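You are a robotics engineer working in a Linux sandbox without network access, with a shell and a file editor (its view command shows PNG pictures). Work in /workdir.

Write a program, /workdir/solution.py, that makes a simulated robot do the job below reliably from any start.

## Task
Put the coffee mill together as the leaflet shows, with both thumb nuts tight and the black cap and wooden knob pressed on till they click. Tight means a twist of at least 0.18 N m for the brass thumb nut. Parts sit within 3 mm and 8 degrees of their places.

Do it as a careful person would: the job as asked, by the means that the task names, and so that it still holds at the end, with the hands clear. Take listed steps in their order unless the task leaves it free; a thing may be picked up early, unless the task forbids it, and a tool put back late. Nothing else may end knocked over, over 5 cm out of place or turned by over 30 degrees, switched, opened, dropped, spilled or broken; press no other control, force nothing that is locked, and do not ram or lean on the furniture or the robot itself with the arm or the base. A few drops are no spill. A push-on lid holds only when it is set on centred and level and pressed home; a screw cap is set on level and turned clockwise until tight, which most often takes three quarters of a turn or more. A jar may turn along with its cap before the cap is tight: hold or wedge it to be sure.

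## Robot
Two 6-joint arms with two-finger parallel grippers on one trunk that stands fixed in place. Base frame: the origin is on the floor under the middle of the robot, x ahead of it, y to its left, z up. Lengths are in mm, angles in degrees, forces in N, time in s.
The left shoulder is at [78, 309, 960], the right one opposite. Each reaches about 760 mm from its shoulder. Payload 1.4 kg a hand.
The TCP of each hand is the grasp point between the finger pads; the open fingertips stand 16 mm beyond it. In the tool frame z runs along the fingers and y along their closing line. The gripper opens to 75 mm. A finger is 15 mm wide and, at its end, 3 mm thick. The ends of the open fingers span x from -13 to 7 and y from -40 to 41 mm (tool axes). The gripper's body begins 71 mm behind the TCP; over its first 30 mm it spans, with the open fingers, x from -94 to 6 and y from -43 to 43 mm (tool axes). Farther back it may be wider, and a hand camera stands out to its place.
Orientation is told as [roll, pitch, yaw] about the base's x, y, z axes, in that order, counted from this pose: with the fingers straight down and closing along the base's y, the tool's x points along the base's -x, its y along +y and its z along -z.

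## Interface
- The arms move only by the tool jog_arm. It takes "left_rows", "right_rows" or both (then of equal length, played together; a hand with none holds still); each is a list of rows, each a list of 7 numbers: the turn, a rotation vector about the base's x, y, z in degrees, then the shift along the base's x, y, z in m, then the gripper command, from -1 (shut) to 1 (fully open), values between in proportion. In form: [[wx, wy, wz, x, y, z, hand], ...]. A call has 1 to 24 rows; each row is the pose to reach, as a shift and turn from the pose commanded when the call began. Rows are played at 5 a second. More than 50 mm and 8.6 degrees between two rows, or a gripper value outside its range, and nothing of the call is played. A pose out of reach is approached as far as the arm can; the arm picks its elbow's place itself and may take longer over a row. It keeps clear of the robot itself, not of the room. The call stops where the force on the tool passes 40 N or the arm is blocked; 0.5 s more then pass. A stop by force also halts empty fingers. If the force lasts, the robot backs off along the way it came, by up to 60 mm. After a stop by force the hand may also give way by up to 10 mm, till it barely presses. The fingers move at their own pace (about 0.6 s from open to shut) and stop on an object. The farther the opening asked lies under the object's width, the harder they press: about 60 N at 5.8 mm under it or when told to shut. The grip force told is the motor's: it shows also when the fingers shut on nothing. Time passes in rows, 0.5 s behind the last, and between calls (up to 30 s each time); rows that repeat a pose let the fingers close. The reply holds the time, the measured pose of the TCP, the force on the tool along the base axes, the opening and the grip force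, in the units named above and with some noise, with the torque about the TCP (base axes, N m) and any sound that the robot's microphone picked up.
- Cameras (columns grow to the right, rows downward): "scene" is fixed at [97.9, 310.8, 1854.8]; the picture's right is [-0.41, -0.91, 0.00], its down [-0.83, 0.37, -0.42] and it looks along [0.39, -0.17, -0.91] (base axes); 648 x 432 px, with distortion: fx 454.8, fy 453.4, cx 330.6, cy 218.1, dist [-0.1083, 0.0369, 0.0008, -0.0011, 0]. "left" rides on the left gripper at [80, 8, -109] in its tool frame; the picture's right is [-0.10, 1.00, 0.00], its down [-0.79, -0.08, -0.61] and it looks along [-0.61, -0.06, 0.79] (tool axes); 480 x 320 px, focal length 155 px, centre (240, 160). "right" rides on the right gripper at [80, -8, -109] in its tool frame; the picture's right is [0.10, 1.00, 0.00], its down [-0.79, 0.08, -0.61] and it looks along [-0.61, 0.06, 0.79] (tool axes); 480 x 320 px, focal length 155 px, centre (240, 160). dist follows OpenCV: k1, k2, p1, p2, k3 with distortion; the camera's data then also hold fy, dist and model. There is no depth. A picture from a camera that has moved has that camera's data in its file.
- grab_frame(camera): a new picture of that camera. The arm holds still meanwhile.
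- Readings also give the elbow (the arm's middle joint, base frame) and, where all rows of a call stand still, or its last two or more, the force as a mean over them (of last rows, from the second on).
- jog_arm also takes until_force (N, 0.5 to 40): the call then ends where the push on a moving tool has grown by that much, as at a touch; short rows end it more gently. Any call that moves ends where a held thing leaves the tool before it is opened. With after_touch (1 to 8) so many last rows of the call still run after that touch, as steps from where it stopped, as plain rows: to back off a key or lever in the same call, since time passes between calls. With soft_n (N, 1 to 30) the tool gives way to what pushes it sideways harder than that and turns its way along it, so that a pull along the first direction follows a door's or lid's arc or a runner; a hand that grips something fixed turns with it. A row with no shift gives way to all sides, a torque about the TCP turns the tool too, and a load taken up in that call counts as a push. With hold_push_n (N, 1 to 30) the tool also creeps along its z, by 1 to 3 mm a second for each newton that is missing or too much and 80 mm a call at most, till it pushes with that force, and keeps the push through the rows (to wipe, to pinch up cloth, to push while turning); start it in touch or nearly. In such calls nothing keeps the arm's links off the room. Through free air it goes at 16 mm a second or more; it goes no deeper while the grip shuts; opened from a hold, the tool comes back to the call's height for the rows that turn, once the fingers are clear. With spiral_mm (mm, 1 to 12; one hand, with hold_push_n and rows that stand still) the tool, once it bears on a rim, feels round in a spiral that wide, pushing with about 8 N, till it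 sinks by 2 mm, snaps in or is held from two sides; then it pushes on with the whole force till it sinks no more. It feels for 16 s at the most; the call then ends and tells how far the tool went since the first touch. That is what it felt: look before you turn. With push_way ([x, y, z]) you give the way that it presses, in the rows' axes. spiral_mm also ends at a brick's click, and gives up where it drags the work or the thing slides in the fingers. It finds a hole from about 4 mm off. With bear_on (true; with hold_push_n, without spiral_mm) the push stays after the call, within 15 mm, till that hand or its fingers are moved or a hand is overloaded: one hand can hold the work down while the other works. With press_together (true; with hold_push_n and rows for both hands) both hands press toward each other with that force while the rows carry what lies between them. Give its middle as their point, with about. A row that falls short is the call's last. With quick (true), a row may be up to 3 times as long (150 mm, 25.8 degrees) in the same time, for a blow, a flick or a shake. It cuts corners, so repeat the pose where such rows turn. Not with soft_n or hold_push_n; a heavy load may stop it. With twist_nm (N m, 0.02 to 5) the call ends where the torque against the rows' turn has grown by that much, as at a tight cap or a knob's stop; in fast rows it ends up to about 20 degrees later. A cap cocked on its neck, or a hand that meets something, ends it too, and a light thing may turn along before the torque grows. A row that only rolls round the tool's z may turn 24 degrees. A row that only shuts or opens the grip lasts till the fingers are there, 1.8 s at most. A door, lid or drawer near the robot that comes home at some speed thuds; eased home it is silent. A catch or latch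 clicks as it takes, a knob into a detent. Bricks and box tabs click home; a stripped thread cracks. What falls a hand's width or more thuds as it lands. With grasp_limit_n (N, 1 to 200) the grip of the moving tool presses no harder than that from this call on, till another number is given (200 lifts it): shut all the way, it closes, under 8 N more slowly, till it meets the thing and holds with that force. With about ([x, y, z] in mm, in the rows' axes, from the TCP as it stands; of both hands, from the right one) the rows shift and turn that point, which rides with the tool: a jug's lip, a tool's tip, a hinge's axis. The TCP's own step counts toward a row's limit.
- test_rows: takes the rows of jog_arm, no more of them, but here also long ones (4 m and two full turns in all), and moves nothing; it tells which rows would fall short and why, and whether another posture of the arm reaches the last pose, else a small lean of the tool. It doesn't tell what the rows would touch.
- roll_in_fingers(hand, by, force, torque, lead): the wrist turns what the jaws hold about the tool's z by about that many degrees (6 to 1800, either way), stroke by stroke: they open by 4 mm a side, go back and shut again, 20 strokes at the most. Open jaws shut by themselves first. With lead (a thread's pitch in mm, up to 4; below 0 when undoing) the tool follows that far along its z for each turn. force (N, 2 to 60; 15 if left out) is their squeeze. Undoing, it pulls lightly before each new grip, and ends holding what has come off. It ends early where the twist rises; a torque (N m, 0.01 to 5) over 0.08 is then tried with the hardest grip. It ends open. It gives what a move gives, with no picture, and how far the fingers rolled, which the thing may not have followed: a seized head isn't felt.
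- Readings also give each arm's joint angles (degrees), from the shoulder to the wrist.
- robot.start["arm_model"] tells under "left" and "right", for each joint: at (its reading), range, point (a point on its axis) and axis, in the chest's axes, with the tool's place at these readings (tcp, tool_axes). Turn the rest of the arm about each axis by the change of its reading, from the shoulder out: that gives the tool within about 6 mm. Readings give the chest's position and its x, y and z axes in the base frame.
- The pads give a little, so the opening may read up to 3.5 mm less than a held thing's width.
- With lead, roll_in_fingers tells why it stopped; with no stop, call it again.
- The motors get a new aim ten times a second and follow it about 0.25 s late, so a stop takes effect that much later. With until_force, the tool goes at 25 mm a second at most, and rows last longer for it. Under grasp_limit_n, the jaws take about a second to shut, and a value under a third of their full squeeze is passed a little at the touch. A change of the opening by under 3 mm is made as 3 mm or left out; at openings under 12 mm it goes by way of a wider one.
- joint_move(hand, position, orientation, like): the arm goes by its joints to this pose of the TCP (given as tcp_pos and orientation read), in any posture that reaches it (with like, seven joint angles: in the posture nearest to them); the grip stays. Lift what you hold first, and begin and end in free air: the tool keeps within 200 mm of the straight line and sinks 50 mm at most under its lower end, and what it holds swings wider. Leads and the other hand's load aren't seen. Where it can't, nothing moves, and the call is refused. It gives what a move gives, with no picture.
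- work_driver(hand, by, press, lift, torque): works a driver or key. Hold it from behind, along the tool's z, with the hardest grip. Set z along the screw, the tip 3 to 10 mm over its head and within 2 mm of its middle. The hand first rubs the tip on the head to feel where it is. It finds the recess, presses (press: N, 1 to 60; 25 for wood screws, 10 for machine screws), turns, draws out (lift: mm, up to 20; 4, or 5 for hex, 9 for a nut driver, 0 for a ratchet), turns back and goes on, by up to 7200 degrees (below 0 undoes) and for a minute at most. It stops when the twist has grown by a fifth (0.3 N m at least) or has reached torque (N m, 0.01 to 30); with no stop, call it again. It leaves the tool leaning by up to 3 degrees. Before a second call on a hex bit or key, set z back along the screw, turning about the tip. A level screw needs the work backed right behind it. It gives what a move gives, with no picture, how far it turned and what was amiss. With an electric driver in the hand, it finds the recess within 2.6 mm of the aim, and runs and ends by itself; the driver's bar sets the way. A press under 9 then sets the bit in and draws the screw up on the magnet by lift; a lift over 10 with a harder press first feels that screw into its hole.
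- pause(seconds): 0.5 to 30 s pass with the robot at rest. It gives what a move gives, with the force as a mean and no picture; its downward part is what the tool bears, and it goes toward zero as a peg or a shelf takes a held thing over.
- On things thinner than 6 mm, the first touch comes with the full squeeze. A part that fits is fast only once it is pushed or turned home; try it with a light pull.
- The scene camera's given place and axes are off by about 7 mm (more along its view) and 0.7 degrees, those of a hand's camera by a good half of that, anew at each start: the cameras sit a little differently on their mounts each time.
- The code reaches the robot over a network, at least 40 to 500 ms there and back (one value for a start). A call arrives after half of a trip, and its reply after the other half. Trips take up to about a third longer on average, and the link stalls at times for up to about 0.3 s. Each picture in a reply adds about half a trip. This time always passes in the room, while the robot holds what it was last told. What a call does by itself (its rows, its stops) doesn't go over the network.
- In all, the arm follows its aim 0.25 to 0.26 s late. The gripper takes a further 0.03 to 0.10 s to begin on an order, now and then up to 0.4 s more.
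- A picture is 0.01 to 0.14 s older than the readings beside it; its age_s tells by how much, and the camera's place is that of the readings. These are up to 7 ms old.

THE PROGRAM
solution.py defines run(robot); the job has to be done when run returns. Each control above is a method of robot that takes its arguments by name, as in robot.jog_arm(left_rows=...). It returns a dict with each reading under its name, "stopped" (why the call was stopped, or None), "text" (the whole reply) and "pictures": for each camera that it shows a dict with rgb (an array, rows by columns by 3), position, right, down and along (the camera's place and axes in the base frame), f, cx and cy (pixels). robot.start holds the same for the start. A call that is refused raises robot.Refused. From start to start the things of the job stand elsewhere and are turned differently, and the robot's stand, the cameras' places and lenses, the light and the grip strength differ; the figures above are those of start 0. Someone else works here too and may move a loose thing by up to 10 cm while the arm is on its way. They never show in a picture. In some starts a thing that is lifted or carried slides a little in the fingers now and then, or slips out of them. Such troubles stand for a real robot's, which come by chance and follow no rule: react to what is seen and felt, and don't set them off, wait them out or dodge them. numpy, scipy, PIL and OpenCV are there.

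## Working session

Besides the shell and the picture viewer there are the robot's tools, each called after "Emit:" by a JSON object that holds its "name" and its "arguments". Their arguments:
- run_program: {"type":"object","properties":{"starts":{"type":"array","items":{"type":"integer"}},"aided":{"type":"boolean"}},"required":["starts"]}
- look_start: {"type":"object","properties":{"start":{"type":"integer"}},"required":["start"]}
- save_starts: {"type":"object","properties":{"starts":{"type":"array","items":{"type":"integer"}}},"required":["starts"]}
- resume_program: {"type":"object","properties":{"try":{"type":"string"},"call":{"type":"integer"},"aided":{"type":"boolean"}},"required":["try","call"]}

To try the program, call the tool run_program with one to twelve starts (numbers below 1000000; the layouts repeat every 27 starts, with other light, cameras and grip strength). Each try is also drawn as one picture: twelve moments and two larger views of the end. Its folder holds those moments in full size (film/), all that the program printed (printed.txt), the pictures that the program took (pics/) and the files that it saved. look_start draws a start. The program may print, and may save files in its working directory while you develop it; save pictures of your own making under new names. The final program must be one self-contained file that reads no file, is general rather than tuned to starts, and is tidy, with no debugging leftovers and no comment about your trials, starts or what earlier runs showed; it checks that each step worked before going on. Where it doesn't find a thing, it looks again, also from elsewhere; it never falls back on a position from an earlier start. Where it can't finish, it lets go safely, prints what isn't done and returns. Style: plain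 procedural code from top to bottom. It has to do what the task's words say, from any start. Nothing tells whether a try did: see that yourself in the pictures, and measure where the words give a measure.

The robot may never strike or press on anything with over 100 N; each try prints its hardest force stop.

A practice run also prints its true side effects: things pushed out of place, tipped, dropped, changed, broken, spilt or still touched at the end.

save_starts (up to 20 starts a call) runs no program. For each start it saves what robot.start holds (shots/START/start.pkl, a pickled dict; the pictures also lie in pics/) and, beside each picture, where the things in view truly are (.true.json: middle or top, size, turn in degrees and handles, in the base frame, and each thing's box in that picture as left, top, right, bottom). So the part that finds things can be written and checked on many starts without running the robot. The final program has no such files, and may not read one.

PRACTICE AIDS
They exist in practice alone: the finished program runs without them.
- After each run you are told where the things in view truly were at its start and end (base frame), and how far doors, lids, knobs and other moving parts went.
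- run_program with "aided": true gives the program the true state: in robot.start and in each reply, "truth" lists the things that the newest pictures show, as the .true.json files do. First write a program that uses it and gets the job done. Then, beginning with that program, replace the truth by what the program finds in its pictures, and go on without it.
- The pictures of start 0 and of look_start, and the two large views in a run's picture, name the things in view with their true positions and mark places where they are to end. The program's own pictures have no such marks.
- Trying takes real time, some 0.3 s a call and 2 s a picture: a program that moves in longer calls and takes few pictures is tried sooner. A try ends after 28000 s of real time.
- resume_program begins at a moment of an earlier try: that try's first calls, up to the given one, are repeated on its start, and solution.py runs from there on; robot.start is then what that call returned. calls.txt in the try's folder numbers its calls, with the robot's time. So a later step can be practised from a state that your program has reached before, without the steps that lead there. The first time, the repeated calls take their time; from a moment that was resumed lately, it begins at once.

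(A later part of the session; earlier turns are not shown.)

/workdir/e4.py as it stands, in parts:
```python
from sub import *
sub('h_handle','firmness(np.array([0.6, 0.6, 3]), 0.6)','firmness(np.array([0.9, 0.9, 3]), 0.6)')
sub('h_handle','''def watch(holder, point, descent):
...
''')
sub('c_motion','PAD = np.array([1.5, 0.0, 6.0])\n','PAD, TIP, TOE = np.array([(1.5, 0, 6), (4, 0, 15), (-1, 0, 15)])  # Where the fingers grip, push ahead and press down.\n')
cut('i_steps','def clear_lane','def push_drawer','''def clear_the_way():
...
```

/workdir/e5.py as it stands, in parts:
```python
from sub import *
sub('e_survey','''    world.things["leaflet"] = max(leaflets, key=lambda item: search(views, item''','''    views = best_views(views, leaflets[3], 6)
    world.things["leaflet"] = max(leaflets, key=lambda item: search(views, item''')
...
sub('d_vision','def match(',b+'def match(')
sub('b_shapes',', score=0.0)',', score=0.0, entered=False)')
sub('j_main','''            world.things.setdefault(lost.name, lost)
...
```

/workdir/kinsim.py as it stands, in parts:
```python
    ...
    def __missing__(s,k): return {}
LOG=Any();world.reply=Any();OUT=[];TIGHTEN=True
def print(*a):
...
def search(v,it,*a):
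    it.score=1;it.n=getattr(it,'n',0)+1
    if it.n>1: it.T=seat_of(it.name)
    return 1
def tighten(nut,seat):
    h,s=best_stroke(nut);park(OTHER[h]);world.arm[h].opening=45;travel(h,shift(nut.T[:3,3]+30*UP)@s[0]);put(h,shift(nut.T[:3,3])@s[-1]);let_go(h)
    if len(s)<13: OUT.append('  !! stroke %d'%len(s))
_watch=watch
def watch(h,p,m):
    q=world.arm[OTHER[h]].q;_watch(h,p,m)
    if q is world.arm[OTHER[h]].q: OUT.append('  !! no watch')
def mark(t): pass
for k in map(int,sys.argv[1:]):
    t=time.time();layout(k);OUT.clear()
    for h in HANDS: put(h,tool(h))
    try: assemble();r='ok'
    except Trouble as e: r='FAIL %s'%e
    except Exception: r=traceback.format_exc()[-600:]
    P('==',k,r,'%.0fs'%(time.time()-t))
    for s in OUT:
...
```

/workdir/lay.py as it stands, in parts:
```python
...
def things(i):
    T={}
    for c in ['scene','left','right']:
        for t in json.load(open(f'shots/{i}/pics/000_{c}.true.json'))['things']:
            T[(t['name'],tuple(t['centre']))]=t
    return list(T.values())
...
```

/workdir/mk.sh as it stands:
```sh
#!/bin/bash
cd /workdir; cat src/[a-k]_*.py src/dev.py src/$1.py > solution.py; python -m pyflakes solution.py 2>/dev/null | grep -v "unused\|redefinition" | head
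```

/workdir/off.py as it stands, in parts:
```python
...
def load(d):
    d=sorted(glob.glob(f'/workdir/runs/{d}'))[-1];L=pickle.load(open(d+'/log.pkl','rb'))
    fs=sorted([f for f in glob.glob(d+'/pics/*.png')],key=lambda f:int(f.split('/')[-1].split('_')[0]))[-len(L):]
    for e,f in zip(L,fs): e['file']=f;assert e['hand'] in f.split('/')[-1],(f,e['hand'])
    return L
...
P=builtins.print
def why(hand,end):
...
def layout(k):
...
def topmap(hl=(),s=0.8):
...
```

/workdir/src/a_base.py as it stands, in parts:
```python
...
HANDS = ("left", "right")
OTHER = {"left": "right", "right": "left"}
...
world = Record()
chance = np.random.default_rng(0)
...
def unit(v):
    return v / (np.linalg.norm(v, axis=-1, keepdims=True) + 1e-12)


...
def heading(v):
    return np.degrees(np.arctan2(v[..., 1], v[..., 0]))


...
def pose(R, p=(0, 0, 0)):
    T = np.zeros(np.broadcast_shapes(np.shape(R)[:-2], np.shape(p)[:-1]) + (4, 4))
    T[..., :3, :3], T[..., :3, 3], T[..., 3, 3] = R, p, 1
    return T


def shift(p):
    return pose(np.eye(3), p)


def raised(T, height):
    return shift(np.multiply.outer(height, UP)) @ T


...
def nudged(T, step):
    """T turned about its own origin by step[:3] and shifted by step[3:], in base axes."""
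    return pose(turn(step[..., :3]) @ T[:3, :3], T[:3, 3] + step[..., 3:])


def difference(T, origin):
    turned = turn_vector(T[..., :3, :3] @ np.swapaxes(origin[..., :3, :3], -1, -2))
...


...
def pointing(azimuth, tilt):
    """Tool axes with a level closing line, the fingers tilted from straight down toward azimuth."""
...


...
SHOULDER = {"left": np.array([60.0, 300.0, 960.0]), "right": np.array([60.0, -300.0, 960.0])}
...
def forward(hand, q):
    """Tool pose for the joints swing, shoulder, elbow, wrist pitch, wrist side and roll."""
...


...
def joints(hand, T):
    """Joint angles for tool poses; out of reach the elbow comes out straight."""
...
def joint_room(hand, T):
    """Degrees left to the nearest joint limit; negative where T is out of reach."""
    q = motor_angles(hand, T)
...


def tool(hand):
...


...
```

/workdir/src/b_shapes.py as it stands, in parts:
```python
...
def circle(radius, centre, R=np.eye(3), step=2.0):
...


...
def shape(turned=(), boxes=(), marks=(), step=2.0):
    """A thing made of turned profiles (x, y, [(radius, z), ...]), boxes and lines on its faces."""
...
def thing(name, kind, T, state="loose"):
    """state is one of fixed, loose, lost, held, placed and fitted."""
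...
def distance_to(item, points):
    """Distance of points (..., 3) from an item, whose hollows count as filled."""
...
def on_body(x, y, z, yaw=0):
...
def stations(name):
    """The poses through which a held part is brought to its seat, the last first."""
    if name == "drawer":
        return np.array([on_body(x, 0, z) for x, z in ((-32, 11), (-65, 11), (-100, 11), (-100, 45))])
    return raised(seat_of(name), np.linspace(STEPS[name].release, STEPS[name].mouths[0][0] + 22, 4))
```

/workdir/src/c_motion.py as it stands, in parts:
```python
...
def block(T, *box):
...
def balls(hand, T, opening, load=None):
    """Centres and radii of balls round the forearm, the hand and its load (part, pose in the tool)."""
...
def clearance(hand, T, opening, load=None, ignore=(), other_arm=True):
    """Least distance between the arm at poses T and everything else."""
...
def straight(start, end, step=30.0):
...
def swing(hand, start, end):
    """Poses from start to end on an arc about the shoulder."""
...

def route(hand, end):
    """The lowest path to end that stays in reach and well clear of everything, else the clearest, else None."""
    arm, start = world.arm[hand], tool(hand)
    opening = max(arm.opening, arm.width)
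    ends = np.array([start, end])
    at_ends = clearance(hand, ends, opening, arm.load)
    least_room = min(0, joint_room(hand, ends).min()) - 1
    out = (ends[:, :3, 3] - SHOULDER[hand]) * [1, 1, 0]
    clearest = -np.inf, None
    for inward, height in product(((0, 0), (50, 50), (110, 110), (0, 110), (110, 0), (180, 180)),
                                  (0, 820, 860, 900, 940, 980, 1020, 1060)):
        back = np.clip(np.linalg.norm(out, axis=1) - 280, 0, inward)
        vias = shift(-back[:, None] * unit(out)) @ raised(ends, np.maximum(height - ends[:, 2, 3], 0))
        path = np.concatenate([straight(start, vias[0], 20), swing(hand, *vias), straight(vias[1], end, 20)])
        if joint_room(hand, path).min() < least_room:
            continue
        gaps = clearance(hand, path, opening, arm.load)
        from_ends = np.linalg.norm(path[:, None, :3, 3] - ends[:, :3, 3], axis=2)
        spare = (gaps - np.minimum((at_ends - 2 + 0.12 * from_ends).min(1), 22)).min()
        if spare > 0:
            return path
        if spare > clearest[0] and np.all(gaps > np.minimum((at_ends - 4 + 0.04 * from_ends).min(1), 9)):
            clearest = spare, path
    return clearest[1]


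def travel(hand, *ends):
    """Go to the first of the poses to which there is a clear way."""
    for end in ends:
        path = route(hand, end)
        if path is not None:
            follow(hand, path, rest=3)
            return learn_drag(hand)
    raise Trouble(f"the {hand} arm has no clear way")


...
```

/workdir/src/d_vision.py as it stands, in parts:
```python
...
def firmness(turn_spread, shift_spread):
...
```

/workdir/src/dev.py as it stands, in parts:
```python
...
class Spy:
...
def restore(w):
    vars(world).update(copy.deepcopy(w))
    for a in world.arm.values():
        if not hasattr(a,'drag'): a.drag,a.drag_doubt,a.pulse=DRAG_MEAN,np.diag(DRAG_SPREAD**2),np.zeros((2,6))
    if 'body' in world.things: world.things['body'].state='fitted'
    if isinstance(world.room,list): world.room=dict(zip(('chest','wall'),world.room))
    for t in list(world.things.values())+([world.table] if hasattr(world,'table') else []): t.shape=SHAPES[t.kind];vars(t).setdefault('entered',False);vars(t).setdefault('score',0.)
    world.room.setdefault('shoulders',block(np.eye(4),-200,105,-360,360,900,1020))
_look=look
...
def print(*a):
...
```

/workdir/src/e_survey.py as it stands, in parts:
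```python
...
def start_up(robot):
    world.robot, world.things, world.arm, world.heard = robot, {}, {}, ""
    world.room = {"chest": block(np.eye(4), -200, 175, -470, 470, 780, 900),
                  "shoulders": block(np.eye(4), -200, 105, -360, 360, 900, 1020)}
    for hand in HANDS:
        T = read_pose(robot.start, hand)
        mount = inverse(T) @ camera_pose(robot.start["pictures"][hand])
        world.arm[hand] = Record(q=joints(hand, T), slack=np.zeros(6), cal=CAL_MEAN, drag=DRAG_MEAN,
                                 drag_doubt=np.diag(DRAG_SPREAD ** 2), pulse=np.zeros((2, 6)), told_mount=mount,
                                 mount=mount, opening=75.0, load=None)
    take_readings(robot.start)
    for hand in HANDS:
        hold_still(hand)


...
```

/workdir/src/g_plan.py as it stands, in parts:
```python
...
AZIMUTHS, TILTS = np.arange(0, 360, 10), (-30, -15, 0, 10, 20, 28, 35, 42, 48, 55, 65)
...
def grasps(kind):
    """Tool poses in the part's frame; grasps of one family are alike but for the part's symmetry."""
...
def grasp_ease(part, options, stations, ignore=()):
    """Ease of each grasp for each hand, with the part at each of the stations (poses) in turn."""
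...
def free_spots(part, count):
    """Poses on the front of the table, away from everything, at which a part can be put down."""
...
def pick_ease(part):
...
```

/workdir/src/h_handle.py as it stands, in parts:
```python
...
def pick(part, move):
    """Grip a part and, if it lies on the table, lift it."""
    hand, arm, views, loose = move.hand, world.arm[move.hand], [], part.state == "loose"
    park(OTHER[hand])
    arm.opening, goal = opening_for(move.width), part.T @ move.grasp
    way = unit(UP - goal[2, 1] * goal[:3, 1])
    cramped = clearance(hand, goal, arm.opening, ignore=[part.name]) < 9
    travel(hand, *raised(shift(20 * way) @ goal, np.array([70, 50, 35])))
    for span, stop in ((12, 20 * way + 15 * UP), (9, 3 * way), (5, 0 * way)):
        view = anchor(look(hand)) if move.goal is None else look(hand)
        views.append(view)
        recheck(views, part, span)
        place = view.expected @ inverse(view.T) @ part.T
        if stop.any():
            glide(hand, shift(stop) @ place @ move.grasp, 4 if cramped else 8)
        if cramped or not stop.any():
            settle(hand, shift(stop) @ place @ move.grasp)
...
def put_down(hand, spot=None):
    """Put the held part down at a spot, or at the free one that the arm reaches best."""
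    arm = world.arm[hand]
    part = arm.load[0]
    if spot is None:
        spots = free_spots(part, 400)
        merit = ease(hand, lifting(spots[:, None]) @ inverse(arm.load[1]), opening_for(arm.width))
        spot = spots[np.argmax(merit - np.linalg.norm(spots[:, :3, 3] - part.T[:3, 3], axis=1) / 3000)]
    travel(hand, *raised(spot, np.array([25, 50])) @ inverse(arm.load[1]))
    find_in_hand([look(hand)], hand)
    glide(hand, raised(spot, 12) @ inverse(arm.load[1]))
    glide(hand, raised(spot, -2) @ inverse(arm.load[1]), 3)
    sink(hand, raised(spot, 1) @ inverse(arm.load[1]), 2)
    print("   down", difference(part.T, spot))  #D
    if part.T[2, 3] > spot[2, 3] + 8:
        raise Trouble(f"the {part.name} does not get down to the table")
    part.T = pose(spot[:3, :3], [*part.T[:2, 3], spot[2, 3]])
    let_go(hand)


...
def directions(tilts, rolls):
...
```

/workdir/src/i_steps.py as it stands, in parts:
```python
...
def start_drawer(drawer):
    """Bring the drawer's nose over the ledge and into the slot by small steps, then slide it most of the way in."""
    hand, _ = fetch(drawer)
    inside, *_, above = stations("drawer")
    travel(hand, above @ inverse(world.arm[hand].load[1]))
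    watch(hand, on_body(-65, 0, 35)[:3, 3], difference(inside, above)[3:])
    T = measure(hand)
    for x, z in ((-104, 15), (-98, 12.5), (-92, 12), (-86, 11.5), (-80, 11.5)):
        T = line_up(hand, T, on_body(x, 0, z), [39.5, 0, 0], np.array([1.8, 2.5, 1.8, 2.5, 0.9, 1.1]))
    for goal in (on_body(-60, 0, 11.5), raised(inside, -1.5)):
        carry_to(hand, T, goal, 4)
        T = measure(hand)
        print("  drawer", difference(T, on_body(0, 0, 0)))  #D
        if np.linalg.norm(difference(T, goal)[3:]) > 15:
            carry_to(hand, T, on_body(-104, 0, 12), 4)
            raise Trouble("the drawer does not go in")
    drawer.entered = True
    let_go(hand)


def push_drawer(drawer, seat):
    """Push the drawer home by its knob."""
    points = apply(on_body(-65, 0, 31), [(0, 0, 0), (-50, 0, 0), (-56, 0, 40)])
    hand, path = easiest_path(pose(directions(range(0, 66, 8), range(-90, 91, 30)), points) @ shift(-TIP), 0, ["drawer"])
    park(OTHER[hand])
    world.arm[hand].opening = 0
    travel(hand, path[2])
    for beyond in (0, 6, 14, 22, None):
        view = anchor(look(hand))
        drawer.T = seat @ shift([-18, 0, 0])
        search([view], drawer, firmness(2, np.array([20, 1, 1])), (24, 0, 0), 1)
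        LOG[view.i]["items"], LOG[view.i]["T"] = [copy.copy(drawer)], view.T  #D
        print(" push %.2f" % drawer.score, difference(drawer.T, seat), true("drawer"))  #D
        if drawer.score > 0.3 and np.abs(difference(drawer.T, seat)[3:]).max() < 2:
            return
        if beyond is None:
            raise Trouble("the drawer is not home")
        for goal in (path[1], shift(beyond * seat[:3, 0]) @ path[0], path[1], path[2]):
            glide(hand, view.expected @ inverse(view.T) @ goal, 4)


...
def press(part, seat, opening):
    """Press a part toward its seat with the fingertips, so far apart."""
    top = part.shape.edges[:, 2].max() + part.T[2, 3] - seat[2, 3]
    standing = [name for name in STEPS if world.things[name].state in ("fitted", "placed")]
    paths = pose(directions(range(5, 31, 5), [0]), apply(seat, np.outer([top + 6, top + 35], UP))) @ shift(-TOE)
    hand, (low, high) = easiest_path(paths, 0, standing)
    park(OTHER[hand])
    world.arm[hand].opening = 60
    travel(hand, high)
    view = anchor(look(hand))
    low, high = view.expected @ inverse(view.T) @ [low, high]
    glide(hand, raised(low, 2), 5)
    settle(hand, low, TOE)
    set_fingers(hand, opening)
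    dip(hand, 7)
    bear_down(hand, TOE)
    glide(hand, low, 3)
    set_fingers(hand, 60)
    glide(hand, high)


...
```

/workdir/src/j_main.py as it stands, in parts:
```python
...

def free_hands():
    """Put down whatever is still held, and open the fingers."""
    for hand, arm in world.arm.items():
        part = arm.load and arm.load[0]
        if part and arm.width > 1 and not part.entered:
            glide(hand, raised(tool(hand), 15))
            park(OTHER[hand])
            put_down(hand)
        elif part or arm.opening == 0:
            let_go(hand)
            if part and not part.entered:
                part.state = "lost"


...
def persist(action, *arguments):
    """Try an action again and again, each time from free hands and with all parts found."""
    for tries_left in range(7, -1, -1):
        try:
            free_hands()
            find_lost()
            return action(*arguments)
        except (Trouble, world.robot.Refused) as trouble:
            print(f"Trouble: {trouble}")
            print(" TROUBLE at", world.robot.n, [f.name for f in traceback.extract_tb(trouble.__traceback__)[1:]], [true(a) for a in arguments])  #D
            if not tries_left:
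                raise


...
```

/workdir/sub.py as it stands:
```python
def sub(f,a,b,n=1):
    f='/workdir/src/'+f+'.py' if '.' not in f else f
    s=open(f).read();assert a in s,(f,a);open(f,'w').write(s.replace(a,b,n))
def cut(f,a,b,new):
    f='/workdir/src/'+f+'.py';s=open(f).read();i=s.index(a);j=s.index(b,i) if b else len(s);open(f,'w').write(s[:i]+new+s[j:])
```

```bash
cd /workdir && cat > e6.py <<'EOF'
from sub import *
sub('h_handle','''        spot = spots[np.argmax(merit - np.linalg.norm(spots[:, :3, 3] - part.T[:3, 3], axis=1) / 3000)]
''','''        merit -= np.linalg.norm(spots[:, :3, 3] - part.T[:3, 3], axis=1) / 3000
        spot = spots[max(np.argsort(-merit)[:40], key=lambda k: min(
            merit[k], pick_ease(thing(part.name, part.kind, spots[k])) + 0.2))]
''')
EOF
python e6.py
cat >> kinsim.py <<'EOF'
EOF
python - <<'EOF'
s=open('/workdir/kinsim.py').read()
s=s.replace("def mark(t): pass\n","""def mark(t): pass
_travel=travel
def travel(h,*e):
    try: _travel(h,*e)
    except Trouble:
        if os.environ.get('WHY'): why(h,e[0]);sys.exit()
        raise
""")
open('/workdir/kinsim.py','w').write(s)
EOF
export OMP_NUM_THREADS=1 OPENBLAS_NUM_THREADS=1; (WHY=1 python kinsim.py 1 > v/k0.txt 2>&1 & python kinsim.py 3 > v/k1.txt 2>&1; wait); cat v/k0.txt v/k1.txt | uniq -c | head -40
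```

```text
      1 ends [ 5.03 25.  ] [14.79 45.68] [[-26.73  73.38  29.38  58.6   20.66  22.2 ]
      1  [ -0.97  25.54 121.35   8.68  -5.43 -11.78]]
      1 0 0 room 15 at 0 k 2 9 c -22 need 12 leaflet -17 126 131
      1 0 900 room -4 at 1 k 4 15 c -22 need 15 leaflet -17 53 131
      1 0 980 room -4 at 1 k 6 20 c 1 need 22 leaflet 6 64 131
      1 0 1060 room -6 at 11 k 5 26 c 8 need 22 wall 8 41 131
      1 50 0 room 33 at 8 k 5 11 c -6 need 22 spindle -6 18 131
      1 50 900 room 24 at 0 k 2 16 c -1 need 13 leaflet 4 53 131
      1 50 980 room -4 at 6 k 3 21 c 1 need 16 leaflet 6 53 131
      1 50 1060 room -8 at 10 k 3 26 c 1 need 17 leaflet 6 53 131
      1 110 0 room 21 at 9 k 1 14 c -15 need 10 body -15 73 131
      1 110 900 room 32 at 0 k 1 16 c -7 need 10 body -7 73 131
      1 110 980 room 22 at 6 k 1 21 c -4 need 10 leaflet 1 53 131
      1 110 1060 room -10 at 9 k 2 26 c -2 need 13 leaflet 3 53 131
      1 == 3 FAIL the drawer cannot be gripped the right way round 106s
      1    away lid right 0.29 0.99 0.99 w 29
      1    away crank left 0.24 0.94 0.98 w 23
      1    plan drawer left False CRAMPED merit 9.0 gap 9.4 room 46 slant 0 rise 0.0 w 3 [-36. 53. 76. 22. 28. 42.]
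      1    plan drawer left False CRAMPED merit 9.0 gap 10.5 room 39 slant 0 rise 0.0 w 3 [-42. 30. 114. 35. 0. 21.]
      1    plan drawer left False CRAMPED merit 9.0 gap 12.2 room 19 slant 0 rise 0.0 w 3 [-45. 47. 88. 57. 1. -6.]
      1    plan drawer left False CRAMPED merit 9.0 gap 22.4 room 29 slant 0 rise 0.0 w 3 [-38. 32. 115. 45. 1. -3.]
      1    plan drawer left False CRAMPED merit 9.0 gap 19.1 room 31 slant 0 rise 0.0 w 3 [-36. 29. 119. 43. -1. 5.]
      1    Trouble: the drawer cannot be gripped the right way round
      1    TROUBLE at 0 ['install', 'start_drawer', 'fetch'] [[]]
      1    plan drawer left False CRAMPED merit 9.0 gap 25.4 room 32 slant 0 rise 0.0 w 3 [-35. 27. 123. 42. 1. -6.]
      1    plan drawer left False CRAMPED merit 9.0 gap 14.9 room 32 slant 0 rise 0.0 w 3 [-24. 27. 123. 41. -3. 13.]
      1    plan drawer left False CRAMPED merit 9.0 gap 14.1 room 28 slant 0 rise 0.0 w 3 [-38. 34. 112. 46. 1. -3.]
      1    plan drawer left False CRAMPED merit 9.0 gap 19.4 room 32 slant 0 rise 0.0 w 3 [-24. 26. 126. 41. -1. 2.]
      1    plan drawer left False CRAMPED merit 9.0 gap 18.3 room 33 slant 0 rise 0.0 w 3 [-19. 24. 128. 40. 0. -2.]
      1    Trouble: the drawer cannot be gripped the right way round
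      1    TROUBLE at 0 ['install', 'start_drawer', 'fetch'] [[]]
      1    plan drawer left False CRAMPED merit 9.0 gap 14.5 room 33 slant 0 rise 0.0 w 3 [-20. 23. 130. 39. 0. -1.]
      1    plan drawer left False CRAMPED merit 9.0 gap 10.3 room 18 slant 0 rise 0.0 w 3 [-34. 40. 110. 57. 3. -6.]
      1    plan drawer left False CRAMPED merit 9.0 gap 15.3 room 22 slant 0 rise 0.0 w 3 [ -9. 36. 119. 52. 6. -11.]
      1    plan drawer left False CRAMPED merit 9.0 gap 17.2 room 27 slant 0 rise 0.0 w 3 [-26. 33. 123. 47. 15. -32.]
      1    plan drawer left False CRAMPED merit 9.0 gap 16.2 room 18 slant 0 rise 0.0 w 3 [-38. 41. 109. 57. 6. -11.]
      1    Trouble: the drawer cannot be gripped the right way round
      1    TROUBLE at 0 ['install', 'start_drawer', 'fetch'] [[]]
      1    plan drawer left False CRAMPED merit 9.0 gap 25.2 room 27 slant 0 rise 0.0 w 3 [ -7. 31. 127. 47. -11. 23.]
      1    plan drawer left False CRAMPED merit 9.0 gap 14.8 room 27 slant 0 rise 0.0 w 3 [ -3. 33. 124. 47. -14. 29.]
```

```bash
cd /workdir && cat > t3.py <<'EOF'
from off import *
layout(3);p=world.things['drawer'];o=grasps('drawer')
P(pick_ease(p),grasp_ease(p,o,stations('drawer')).max(1),p.T)
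S=free_spots(p,50);P(len(S))
for T in S[:8]: P(T[:3,3].round(),heading(T[:3,0]).round(),pick_ease(thing('drawer','drawer',T)))
cv2.imwrite('v/a.png',topmap(['drawer']))
EOF
python t3.py
```

```text
0.16911874375082994 [-0. -0.] [[  0.22   0.97   0.   521.88]
 [ -0.97   0.22   0.    63.53]
 [  0.     0.     1.   740.  ]
 [  0.     0.     0.     1.  ]]
50
[ 273. -168.  740.] -111.0 0.9464244120680201
[256. -94. 740.] -81.0 0.9636953290909648
[325. -45. 740.] -1.0 0.9486582500040526
[ 271. -164.  740.] 109.0 0.9845517245480754
[ 287. -106.  740.] -31.0 0.9800248385348105
[273. -69. 740.] 49.0 0.987630254293446
[ 264. -143.  740.] 29.0 0.9816050016056709
[ 269. -121.  740.] 69.0 0.9525782746725782
```

View /workdir/v/a.png

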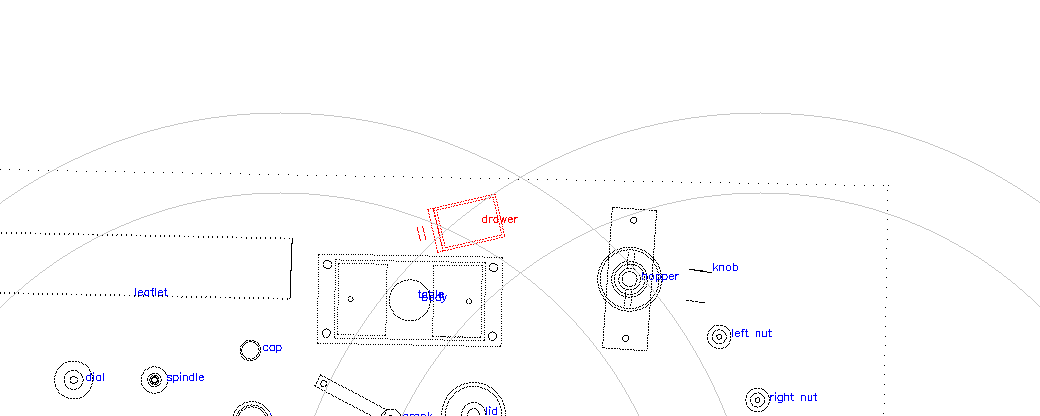

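```bash
cd /workdir && cat > t3.py <<'EOF'
from off import *
layout(3);p=world.things['drawer'];o=grasps('drawer')
del world.things['lid'],world.things['crank']
paths=stations('drawer')@o.T[:,None]
P(grasp_ease(p,o,stations('drawer')).max(1))
for h in HANDS:
  for k in range(3,11):
    P(h,TILTS[k],joint_room(h,paths[k]).round(),clearance(h,paths[k],71,ignore=['drawer'],other_arm=False).round(),joints(h,paths[k][3]).round())
for k in range(25):
    layout(k);P(k,world.things['body'].T[:2,3].round(),heading(world.things['body'].T[:3,0]).round(),end='; ')
EOF
python t3.py
```

```text
[-0. -0.]
left 10 [55. 47. 39. 42.] [-8. 10.  2. 17.] [-32.  14. 126.  31.   5.  31.]
left 20 [44. 37. 30. 33.] [ -4.  20. -15.  -8.] [-36.   8. 135.  21.  11.  33.]
left 28 [36. 30. 23. 26.] [ -1.   8. -27. -27.] [-39.   4. 142.  12.  17.  34.]
left 35 [30. 24. 18. 20.] [  2.   1. -34. -34.] [-42.   1. 147.   4.  22.  35.]
left 42 [24. 18. 12. 15.] [  6.  -5. -40. -40.] [-45.  -1. 153.  -5.  28.  36.]
left 48 [19. 13.  8. 10.] [  8.  -8. -36. -43.] [-48.  -1. 158. -14.  33.  36.]
left 55 [14.  8.  4.  5.] [ 10. -10. -25. -45.] [-52.   1. 163. -26.  39.  35.]
left 65 [ 9.  4. -1. -1.] [ -3. -20. -35. -28.] [-57.  10. 169. -49.  49.  32.]
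right 10 [-5. 21. 29. 23.] [-8. 10.  2. 17.] [ 60.  61.  48.  66.  -9. -61.]
right 20 [26. 36. 35. 33.] [ -4.  19. -16.  -8.] [ 63.  54.  61.  56. -18. -63.]
right 28 [39. 36. 32. 32.] [ -1.   8. -27. -27.] [ 66.  51.  68.  49. -26. -64.]
right 35 [37. 34. 30. 30.] [  2.   0. -35. -35.] [ 68.  49.  74.  44. -32. -65.]
right 42 [35. 32. 28. 28.] [  6.  -5. -40. -40.] [ 70.  47.  78.  38. -39. -66.]
right 48 [34. 30. 26. 26.] [  8.  -9. -36. -44.] [ 72.  47.  82.  34. -45. -66.]
right 55 [32. 28. 24. 24.] [ 10. -10. -25. -45.] [ 74.  47.  85.  28. -52. -66.]
right 65 [23. 21. 19. 19.] [  3. -20. -35. -28.] [ 77.  48.  90.  18. -62. -63.]
0 [573. 112.] -1.0; 1 [490.  -5.] -4.0; 2 [502.  21.] -1.0; 3 [425. 138.] -1.0; 4 [543. 135.] -1.0; 5 [512.  16.] -2.0; 6 [545.  30.] -3.0; 7 [566. 173.] 0.0; 8 [595.   5.] -7.0; 9 [548.  24.] 1.0; 10 [505.  32.] 1.0; 11 [543.  87.] -2.0; 12 [507. -10.] -1.0; 13 [513. 117.] 7.0; 14 [504. 103.] -3.0; 15 [504. 207.] 5.0; 16 [518. 100.] -7.0; 17 [545. 140.] -3.0; 18 [562. 190.] 5.0; 19 [528. 215.] 7.0; 20 [578. 122.] 1.0; 21 [563. 123.] -3.0; 22 [509.  91.] 2.0; 23 [578. -11.] -2.0; 24 [540. 201.] 5.0; 
```

Emit:
{"name": "look_start", "arguments": {"start": 3}}

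```text
t: 0.0
left_tcp_pos: [292.8, 159.7, 1000.0]
left_orientation: [0.0, 0.0, -0.6]
left_wrist_force: [-0.4, -0.3, 0.4]
left_wrist_torque: [-0.03, -0.02, -0.03]
left_gripper_width: 75.0
left_gripper_force: 0.1
left_joint angles: [27.0, 8.5, 0.0, 90.9, 80.6, 90.0, 26.4]
left_elbow: [113.0, 273.1, 1221.0]
right_tcp_pos: [261.3, -69.5, 1000.5]
right_orientation: [0.4, 0.5, 0.9]
right_wrist_force: [-1.1, -0.2, 0.2]
right_wrist_torque: [0.02, -0.01, 0.02]
right_gripper_width: 75.0
right_gripper_force: 0.1
right_joint angles: [43.0, 14.6, 0.0, 83.5, 82.0, 89.4, 42.2]
right_elbow: [123.1, -241.0, 1216.0]
chest position: [-0.1, -0.1, 960.1]
chest axes: [[1.0, 0.0004, 0.0], [-0.0004, 1.0, 0.0], [0.0, 0.0, 1.0]]
pictures: runs/041_start3/pics/000_scene.png, runs/041_start3/pics/000_right.png, runs/041_start3/pics/000_left.png
```

```bash
cd /workdir && ls runs/039_start12/ runs/039_start12/film | head -50; grep -h "itself\|own body\|chest\|trunk" runs/0[23]*/out.txt | cut -c1-220 | sort | uniq -c | sort -rn | head
```

```text
runs/039_start12/:
calls.txt
film
film.png
forces.pkl
log.pkl
out.txt
pics
printed.txt
pulses.pkl
solution.py
w_bush.pkl
w_cap.pkl
w_crank.pkl
w_dial.pkl
w_drawer.pkl
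w_hopper.pkl
w_knob.pkl
w_leftn.pkl
w_lid.pkl
w_right.pkl
w_ring.pkl
w_spindl.pkl
w_survey.pkl

runs/039_start12/film:
00_0s.png
01_45s.png
02_97s.png
03_165s.png
04_232s.png
05_330s.png
06_461s.png
07_630s.png
08_865s.png
09_1013s.png
10_1182s.png
11_1366s.png
```

View /workdir/runs/041_start3/pics/000_scene.png

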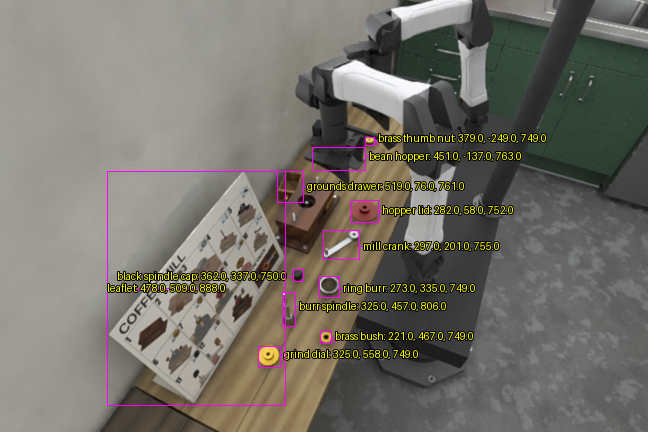

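View /workdir/runs/039_start12/film/03_165s.png

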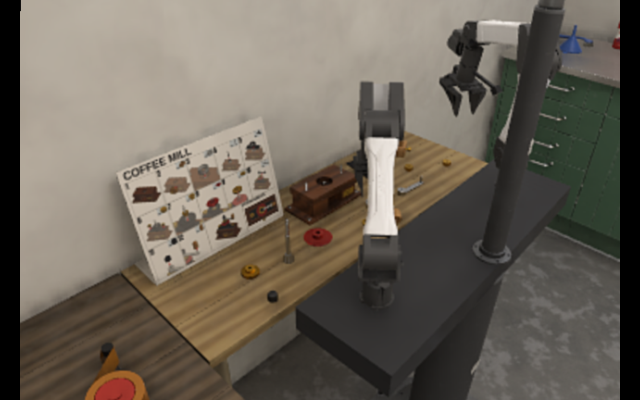

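```bash
cd /workdir && cat > t3.py <<'EOF'
from off import *
import json
f='runs/041_start3/pics/000_scene';j=json.load(open(f+'.json'));im=cv2.imread(f+'.png')
R=np.array([j['right'],j['down'],j['along']]);p=np.array(j['position']);K=np.array([[j['f'],0,j['cx']],[0,j['fy'],j['cy']],[0,0,1]])
s=4;m=cv2.resize((255*(im/255.)**.5).astype(np.uint8),None,fx=s,fy=s,interpolation=cv2.INTER_CUBIC)
def dr(P_,c):
    px=cv2.projectPoints((P_-p)@R.T,np.zeros(3),np.zeros(3),K,np.array(j['dist'],float))[0][:,0]
    for q in px: cv2.circle(m,tuple(int(x) for x in q*s),1,c,-1)
dr(shape(boxes=[(-200,175,-470,470,780,900)],step=8).edges[:,:3],(0,255,0))
dr(shape(boxes=[(-120,160,-430,430,840,893)],step=8).edges[:,:3],(0,0,255))
cv2.imwrite('v/a.png',m[100*s:400*s,320*s:560*s])
EOF
python t3.py
```

```text
(no output)
```

View /workdir/v/a.png

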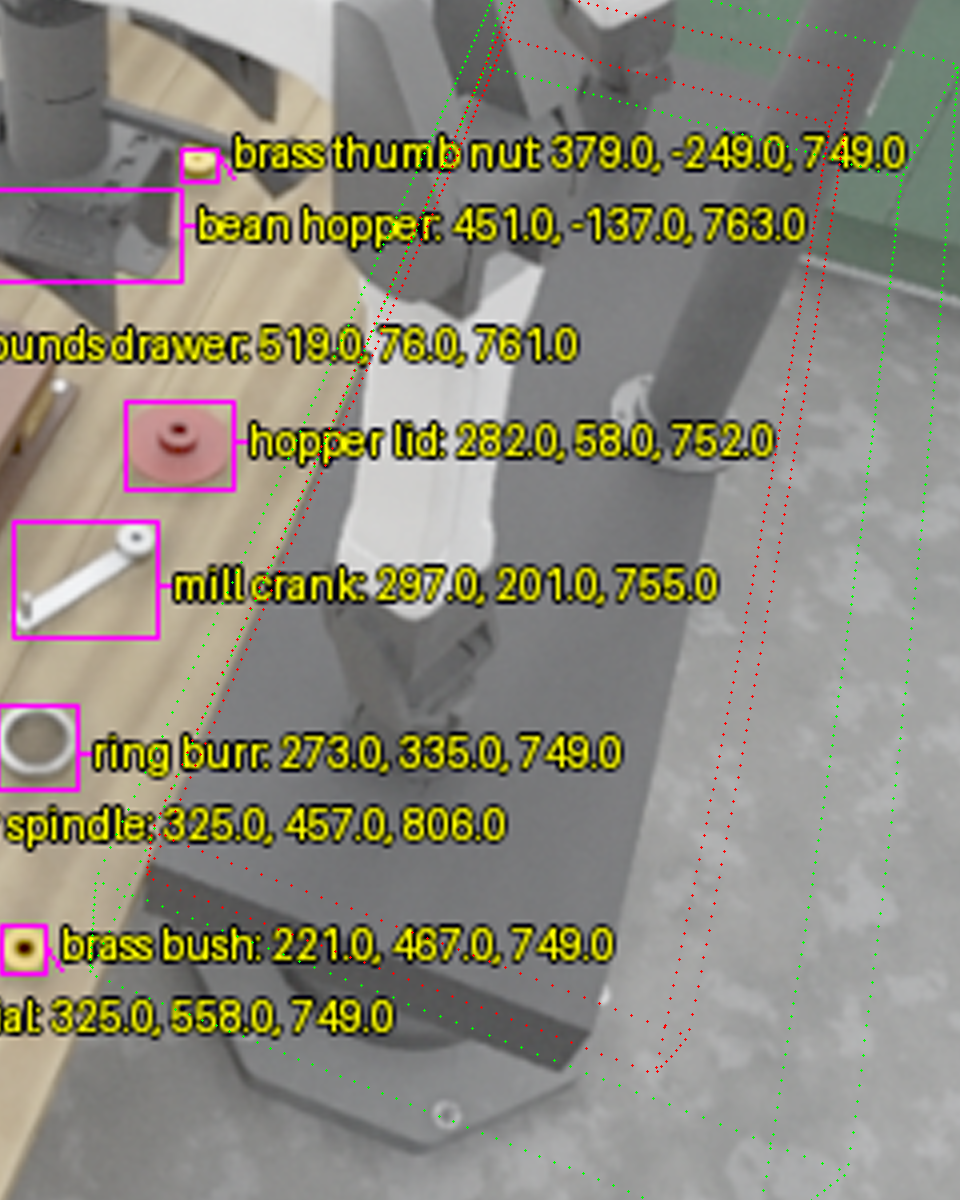

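```bash
cd /workdir && cat > src/ex5.py <<'EOF'
def run(robot):
    start_up(Spy(robot));h='left'
    plate=block(np.eye(4),-100,160,-450,450,825,893)
    for az,tilt,y,z in ((0,0,120,800),(0,20,120,790),(0,42,120,785),(0,60,120,785),(0,42,120,830),(-90,10,0,800)):
        o=forward(h,world.arm[h].command)
        Ts=[pose(pointing(az,tilt),[x,y,z]) for x in np.arange(24)*-10+(400 if tilt>30 else 360)]
        rows=[[*(difference(T,o)/[1,1,1,1e3,1e3,1e3]).tolist(),1.0] for T in Ts]
        try: r=robot.test_rows(left_rows=rows)
        except robot.Refused as e: print(e);continue
        g=[]
        for T in Ts:
            c,ra=balls(h,T,75);g.append(round((distance_to(plate,c)-ra).min()))
        print(az,tilt,z,g,r['text'][:330])
EOF
./mk.sh ex5
```

```text
(no output)
```

Emit:
{"name": "run_program", "arguments": {"starts": [3], "aided": true}}

```text
start 3: the program ran to its end; ended at 3 s after 8 calls; force stops 0; side effects: none; picture: runs/042_start3/film.png
truly, at the start (base frame, mm): grounds drawer middle [519.0, 76.0, 761.0], turned -167.0 degrees; ring burr middle [273.0, 335.0, 749.0], turned 158.0 degrees; burr spindle middle [325.0, 457.0, 806.0], turned 97.0 degrees; bean hopper middle [451.0, -137.0, 763.0], turned 176.0 degrees; brass bush middle [221.0, 467.0, 749.0], turned -66.0 degrees; hopper lid middle [282.0, 58.0, 752.0], turned 137.0 degrees; grind dial middle [325.0, 558.0, 749.0], turned -1.0 degrees; mill crank middle [297.0, 201.0, 755.0], turned 62.0 degrees; brass thumb nut middle [379.0, -249.0, 749.0], turned -5.0 degrees; brass thumb nut middle [300.0, -297.0, 749.0], turned -156.0 degrees; black spindle cap middle [362.0, 337.0, 750.0], turned -158.0 degrees; wooden crank knob middle [442.0, -222.0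, 754.0], turned -9.0 degrees; leaflet middle [478.0, 509.0, 888.0], turned -90.0 degrees
truly, at the end (base frame, mm): grounds drawer middle [519.0, 76.0, 761.0], turned -167.0 degrees; ring burr middle [273.0, 335.0, 749.0], turned 158.0 degrees; burr spindle middle [325.0, 457.0, 806.0], turned 97.0 degrees; bean hopper middle [451.0, -137.0, 763.0], turned 176.0 degrees; brass bush middle [221.0, 467.0, 749.0], turned -66.0 degrees; hopper lid middle [282.0, 58.0, 752.0], turned 137.0 degrees; grind dial middle [325.0, 558.0, 749.0], turned -1.0 degrees; mill crank middle [297.0, 201.0, 755.0], turned 62.0 degrees; brass thumb nut middle [379.0, -249.0, 749.0], turned -5.0 degrees; brass thumb nut middle [300.0, -297.0, 749.0], turned -156.0 degrees; black spindle cap middle [362.0, 337.0, 750.0], turned -158.0 degrees; wooden crank knob middle [442.0, -222.0, 754.0], turned -9.0 degrees; leaflet middle [478.0, 509.0, 888.0], turned -90.0 degrees
```

```bash
cd /workdir && cat $(ls -d runs/* | tail -1)/out.txt | cut -c1-460
```

```text
0 0 800 [102, 92, 82, 73, 64, 54, 46, 37, 29, 22, 17, 15, 15, 15, 15, 15, 15, 15, 9, -1, -11, -21, -31, -41] left hand would fall short: row 21, 22, 23, 24 (row 21: the arm would meet the robot's body; short by 11.0 mm and 0.0 degrees; no clear posture reaches the last pose from here)
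0 20 790 [62, 52, 42, 32, 22, 12, 2, -8, -18, -28, -32, -32, -32, -32, -32, -32, -32, -32, -32, -32, -38, -39, -39, -39] left hand would fall short: row 10, 11, 12, 13, 14, 15, 16, 17, 18, 19, 20, 21, 22, 23, 24 (row 10: the arm would meet the robot's body; short by 12.0 mm and 0.0 degrees; no clear posture reaches the last pose from here)
0 42 785 [79, 69, 59, 50, 40, 30, 20, 10, 1, -5, -6, -7, -17, -21, -21, -29, -39, -39, -39, -39, -39, -39, -44, -44] left hand would fall short: row 10, 11, 12, 13, 14, 15, 16, 17, 18, 19, 20, 21, 22, 23, 24 (row 10: the arm would meet the robot's body; short by 12.0 mm and 0.0 degrees; no clear posture reaches the last pose from here)
0 60 785 [53, 47, 41, 36, 32, 29, 19, 10, 1, -7, -14, -16, -16, -23, -33, -34, -34, -37, -47, -49, -49, -49, -49, -49] left hand would fall short: row 11, 12, 13, 14, 15, 16, 17, 18, 19, 20, 21, 22, 23, 24 (row 11: the arm would meet the robot's body; short by 8.0 mm and 0.0 degrees; no clear posture reaches the last pose from here)
0 42 830 [79, 69, 59, 49, 39, 29, 19, 9, -1, -11, -21, -31, -41, -45, -45, -45, -45, -45, -45, -45, -45, -45, -45, -45] left hand would fall short: row 10, 11, 12, 13, 14, 15, 16, 17, 18, 19, 20, 21, 22, 23, 24 (row 10: the arm would meet the robot's body; short by 12.0 mm and 0.0 degrees; no clear posture reaches the last pose from here)
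-90 10 800 [136, 126, 116, 106, 96, 86, 76, 66, 56, 46, 36, 26, 16, 6, -4, -14, -24, -34, -44, -47, -47, -47, -47, -47] left hand would fall short: row 1, 2, 3, 4, 5, 6, 7, 8, 9, 10, 11, 12, 13, 14, 15, 16, 17, 18, 19, 20, 21, 22, 23, 24 (row 1: the arm would meet the other arm; short by 117.0 mm and 40.0 degrees; no clear posture reaches the last pose from here)
```

```bash
cd /workdir && cat > e7.py <<'EOF'
from sub import *
sub('e_survey','-200, 175, -470, 470, 780, 900)','-100, 160, -450, 450, 825, 893)')
sub('e_survey','-200, 105, -360, 360, 900, 1020)','-100, 105, -360, 360, 893, 1020)')
sub('dev',"world.room.setdefault('shoulders'","world.room['chest']=block(np.eye(4),-100,160,-450,450,825,893);world.room.setdefault('shoulders'")
sub('b_shapes','((-32, 11), (-65, 11),','((-49, 11), (-75, 11),')
sub('i_steps','on_body(-60, 0, 11.5)','on_body(-66, 0, 11.5)')
sub('i_steps','(-50, 0, 0), (-56, 0, 40)','(-64, 0, 0), (-68, 0, 40)')
sub('i_steps','''seat @ shift([-18, 0, 0])
        search([view], drawer, firmness(2, np.array([20, 1, 1])), (24, 0, 0), 1)''','''seat @ shift([-25, 0, 0])
        search([view], drawer, firmness(3, np.array([30, 2, 2])), (30, 3, 0), 1)''')
cut('c_motion','def route','def travel','''def way_out(hand, T, steps, opening):
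    """Poses by which the arm gets from T into the open, each a small step clearer and higher than the last."""
    path, load = [T], world.arm[hand].load
    while len(path) <= steps and (clearance(hand, path[-1], opening, load) < 30 or path[-1][2, 3] < 880):
        options = nudged(path[-1], chance.uniform(-1, 1, (150, 6)) * [3, 3, 3, 12, 12, 12])
        merit = np.minimum(clearance(hand, options, opening, load), 3 * joint_room(hand, options))
        path.append(options[np.argmax(np.minimum(merit, 32) + 0.25 * options[:, 2, 3])])
    return np.array(path)


def route(hand, end):
    """The lowest path to end that stays in reach and well clear of everything, or None."""
    arm = world.arm[hand]
    opening = max(arm.opening, arm.width)
    for steps in (0, 4, 10, 25):
        first, last = (way_out(hand, T, steps, opening) for T in (tool(hand), end))
        ends = np.array([first[-1], last[-1]])
        at_ends, least_room = clearance(hand, ends, opening, arm.load), min(0, joint_room(hand, ends).min()) - 1
        out = (ends[:, :3, 3] - SHOULDER[hand]) * [1, 1, 0]
        for inward, height in product((0, 60, 140), (0, 820, 860, 900, 940, 980, 1020, 1060)):
            back = np.clip(np.linalg.norm(out, axis=1) - 280, 0, inward)
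            vias = shift(-back[:, None] * unit(out)) @ raised(ends, np.maximum(height - ends[:, 2, 3], 0))
            path = np.concatenate([straight(ends[0], vias[0], 20), swing(hand, *vias), straight(vias[1], ends[1], 20)])
            from_ends = np.linalg.norm(path[:, None, :3, 3] - ends[:, :3, 3], axis=2)
            needed = np.minimum((at_ends - 2 + 0.12 * from_ends).min(1), 22)
            if joint_room(hand, path).min() > least_room and np.all(clearance(hand, path, opening, arm.load) > needed):
                return np.concatenate([first[1:], path, last[:-1][::-1]])


''')
sub('c_motion','''        path = route(hand, end)
        if path is not None:
''','''        if joint_room(hand, end) > -1 and (path := route(hand, end)) is not None:
''')
sub('h_handle','''    travel(hand, *raised(shift(20 * way) @ goal, np.array([70, 50, 35])))
''','''    above = raised(shift(20 * way) @ goal, np.array([70, 50, 35, 15]))
    travel(hand, *above[np.argsort(-np.minimum(clearance(hand, above, arm.opening), 12), kind="stable")])
''')
EOF
python e7.py
export OMP_NUM_THREADS=1 OPENBLAS_NUM_THREADS=1; sed -i 's/float(s.split(.True.)\[1\].split()\[0\])>0.3/float(s.split("True")[1].split()[0])>(0.1 if "bush" in s else 0.3)/; s/len(s)<13/len(s)<11/' kinsim.py; sed -i 's/range(7, -1, -1)/range(TRIES, -1, -1)/' src/j_main.py; sed -i 's/^def free_hands/TRIES = 7\n\n\ndef free_hands/' src/j_main.py; sed -i 's/^LOG=Any()/TRIES=1;LOG=Any()/' kinsim.py
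(python kinsim.py 1 3 5 7 9 11 13 15 17 19 21 23 > v/k0.txt 2>&1 & python kinsim.py 2 4 6 8 10 12 14 16 18 20 22 24 > v/k1.txt 2>&1; wait); cat v/k0.txt v/k1.txt | grep -v "False 0.2\|away .* 0.2" | cut -c1-110 | uniq | head -150
```

```text
== 1 ok 29s
   away ring left CRAMPED merit 2.3 gap 3.1 room 11 slant -12 rise 0.0 w 4
     !! ring ['pick', 'pick', 'glide'] room 15 gap 1.9
     !! no watch
== 3 ok 20s
   plan drawer left False 0.04 0.17 0.94 w 10 [-26. 46. 86. 26. 17. 36.]
     !! stroke 8
     !! bush ['set_on', 'travel', 'travel'] room -1 gap 28.4
     !! no watch
   path right 0.17854888052047532 [ 22.65 50.44 108.25 -68.69 67.35 -90. ]
== 5 ok 21s
   away bush left CRAMPED merit -0.0 gap 2.4 room 14 slant 18 rise 0.0 w 26
     !! stroke 9
== 7 ok 10s
== 9 FAIL the right nut or its place cannot be reached 8s
   Trouble: the right nut or its place cannot be reached
   TROUBLE at 0 ['clear_the_way', 'move_away', 'plan'] []
   Trouble: the right nut or its place cannot be reached
   TROUBLE at 0 ['clear_the_way', 'move_away', 'plan'] []
== 11 ok 10s
     !! stroke 8
== 13 ok 32s
   away ring right CRAMPED merit 9.0 gap 9.3 room 20 slant 0 rise 0.0 w 4
   away bush left CRAMPED merit 0.9 gap 2.9 room 35 slant 0 rise 5.0 w 26
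== 15 ok 12s
   away ring left 0.18 0.96 0.68 w 49
     !! no watch
== 17 ok 9s
   away ring left 0.18 0.99 0.67 w 49
== 19 ok 7s
== 21 ok 9s
== 23 FAIL the ring or its place cannot be reached 16s
   Trouble: the ring or its place cannot be reached
   TROUBLE at 0 ['clear_the_way', 'move_away', 'plan'] []
   Trouble: the ring or its place cannot be reached
   TROUBLE at 0 ['clear_the_way', 'move_away', 'plan'] []
== 2 ok 28s
   away ring left CRAMPED merit 1.7 gap 2.0 room 11 slant -6 rise 0.0 w 4
     !! ring ['pick', 'pick', 'glide'] room 17 gap 1.7
     !! ring ['pick', 'pick', 'settle'] room 20 gap 1.8
   away knob right CRAMPED merit -0.5 gap 2.4 room 34 slant 18 rise 2.5 w 27
   plan knob left False 0.18 0.71 0.99 w 27 [-13. 41. 100. 29. 18. 61.]
== 4 ok 12s
     !! hopper ['pick', 'travel', 'travel'] room -0 gap 22.1
== 6 ok 7s
== 8 ok 7s
   path right -0.3348101845244192 [ 34.62 79.11 13.76 89.8 -29.89 -95.34]
   Trouble: the fingers cannot get there
   TROUBLE at 0 ['install', 'press', 'easiest_path'] [[]]
     !! stroke 10
   path left -0.34038378022934646 [-33.85 74.63 13.76 88.07 29.81 82.91]
   Trouble: the fingers cannot get there
   TROUBLE at 0 ['install', 'press', 'easiest_path'] [[]]
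== 10 ok 13s
     !! crank ['set_on', 'travel', 'travel'] room -0 gap 31.5
     !! no watch
== 12 ok 11s
== 14 ok 11s
== 16 ok 12s
== 18 ok 11s
     !! drawer ['install', 'push_drawer', 'glide'] room 45 gap 0.0
     !! drawer ['install', 'push_drawer', 'glide'] room 45 gap 0.1
== 20 ok 10s
   plan drawer right True 0.28 0.28 0.90 w 10 [ 29. 69. 51. 13. -12. -11.]
== 22 ok 11s
== 24 ok 11s
   away ring left 0.18 0.99 0.69 w 49
```

```bash
cd /workdir && cat > e8.py <<'EOF'
from sub import *
sub('i_steps','directions(range(5, 31, 5), [0])','directions(range(5, 46, 5), [0])')
sub('i_steps','[(0, 0, 0), (-64, 0, 0), (-68, 0, 40)]','[(0, 0, 0), (-64, 0, 0), (-68, 0, 40), (-20, 0, 0), (-42, 0, 0)]')
sub('/workdir/kinsim.py',"'  !! no watch'","'  !! no watch '+CUR[0]+h+str(joints(h,tool(h)).round())")
EOF
python e8.py
export OMP_NUM_THREADS=1 OPENBLAS_NUM_THREADS=1; (python kinsim.py 1 3 8 > v/k0.txt 2>&1 & python kinsim.py 15 10 18 > v/k1.txt 2>&1; wait); cat v/k0.txt v/k1.txt | grep -v "False 0.2\|away " | cut -c1-110 | uniq | head -150
```

```text
== 1 ok 29s
     !! ring ['pick', 'pick', 'glide'] room 15 gap 1.9
     !! no watch knobright[ 43.  38.  69.  70. -40.  93.]
== 3 ok 21s
   plan drawer left False 0.04 0.17 0.94 w 10 [-26. 46. 86. 26. 17. 36.]
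     !! stroke 8
     !! bush ['set_on', 'travel', 'travel'] room -1 gap 28.4
     !! no watch bushleft[-42.  32.  74.  80.  29. -77.]
   path right 0.17854888052047532 [ 22.65 50.44 108.25 -68.69 67.35 -90. ]
== 8 ok 7s
     !! stroke 10
== 15 ok 12s
     !! no watch bushleft[-28.  33.  72.  71.  30. -98.]
== 10 ok 12s
     !! crank ['set_on', 'travel', 'travel'] room -0 gap 31.5
== 18 ok 11s
```

```bash
cd /workdir && python - <<'EOF'
s=open('/workdir/kinsim.py').read()
s=s.replace("def mark(t): pass\n","""def mark(t): pass
_route=route
def route(h,e):
    r=_route(h,e)
    if r is None: OUT.append('  !! no route '+h)
    return r
""")
s=s.replace("+str(joints(h,tool(h)).round())","+str(joints(h,tool(h)).round())+str(tool(h)[:3,3].round())+str(p.round())+str(m)+str(clearance(OTHER[h],tool(OTHER[h]),75))")
open('/workdir/kinsim.py','w').write(s)
EOF
python kinsim.py 15 | uniq -c; grep -n "def watch" -A24 src/h_handle.py | tail -12
```

```text
      1 == 15 ok 12s
      1    away ring left 0.18 0.96 0.68 w 49
      1    away crank left 0.26 0.98 0.96 w 23
      1    plan drawer right False 0.23 0.96 0.91 w 10 [ 2. 55. 68. 52. 19. 72.]
      1      !! no watch bushleft[-28.  33.  72.  71.  30. -98.][501. 203. 977.][504. 207. 904.][  -0.   -0. -101.]37.59221833963136
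171-    across = np.abs(np.sin(np.radians(azimuth - heading(own_ray))))
172-    merit = (0.2 + across) * (0.3 + free[:, 8:].mean(1)) / np.sqrt(distance * np.abs(local[:, :8, 2].mean(1)))
173-    merit *= free[:, :8].all(1) & (joint_room(hand, T) > 5) & ~hidden_by(world.things["body"], point - 120 * rays, point)
174-    for k in np.argsort(-merit)[:np.count_nonzero(merit)]:
175-        if clearance(hand, shift(np.linspace(-30 * UP, -move, 5)) @ T[k], 75).min() > 15:
176-            path = route(hand, T[k])
177-            if path is not None:
178-                print("   watch", np.r_[azimuth[k], heading(own_ray), elevation[k], distance[k], skew[k], tilt[k]])  #D
179-                return follow(hand, path, rest=3)
180-
181-
182-def follow_stack(views):
```

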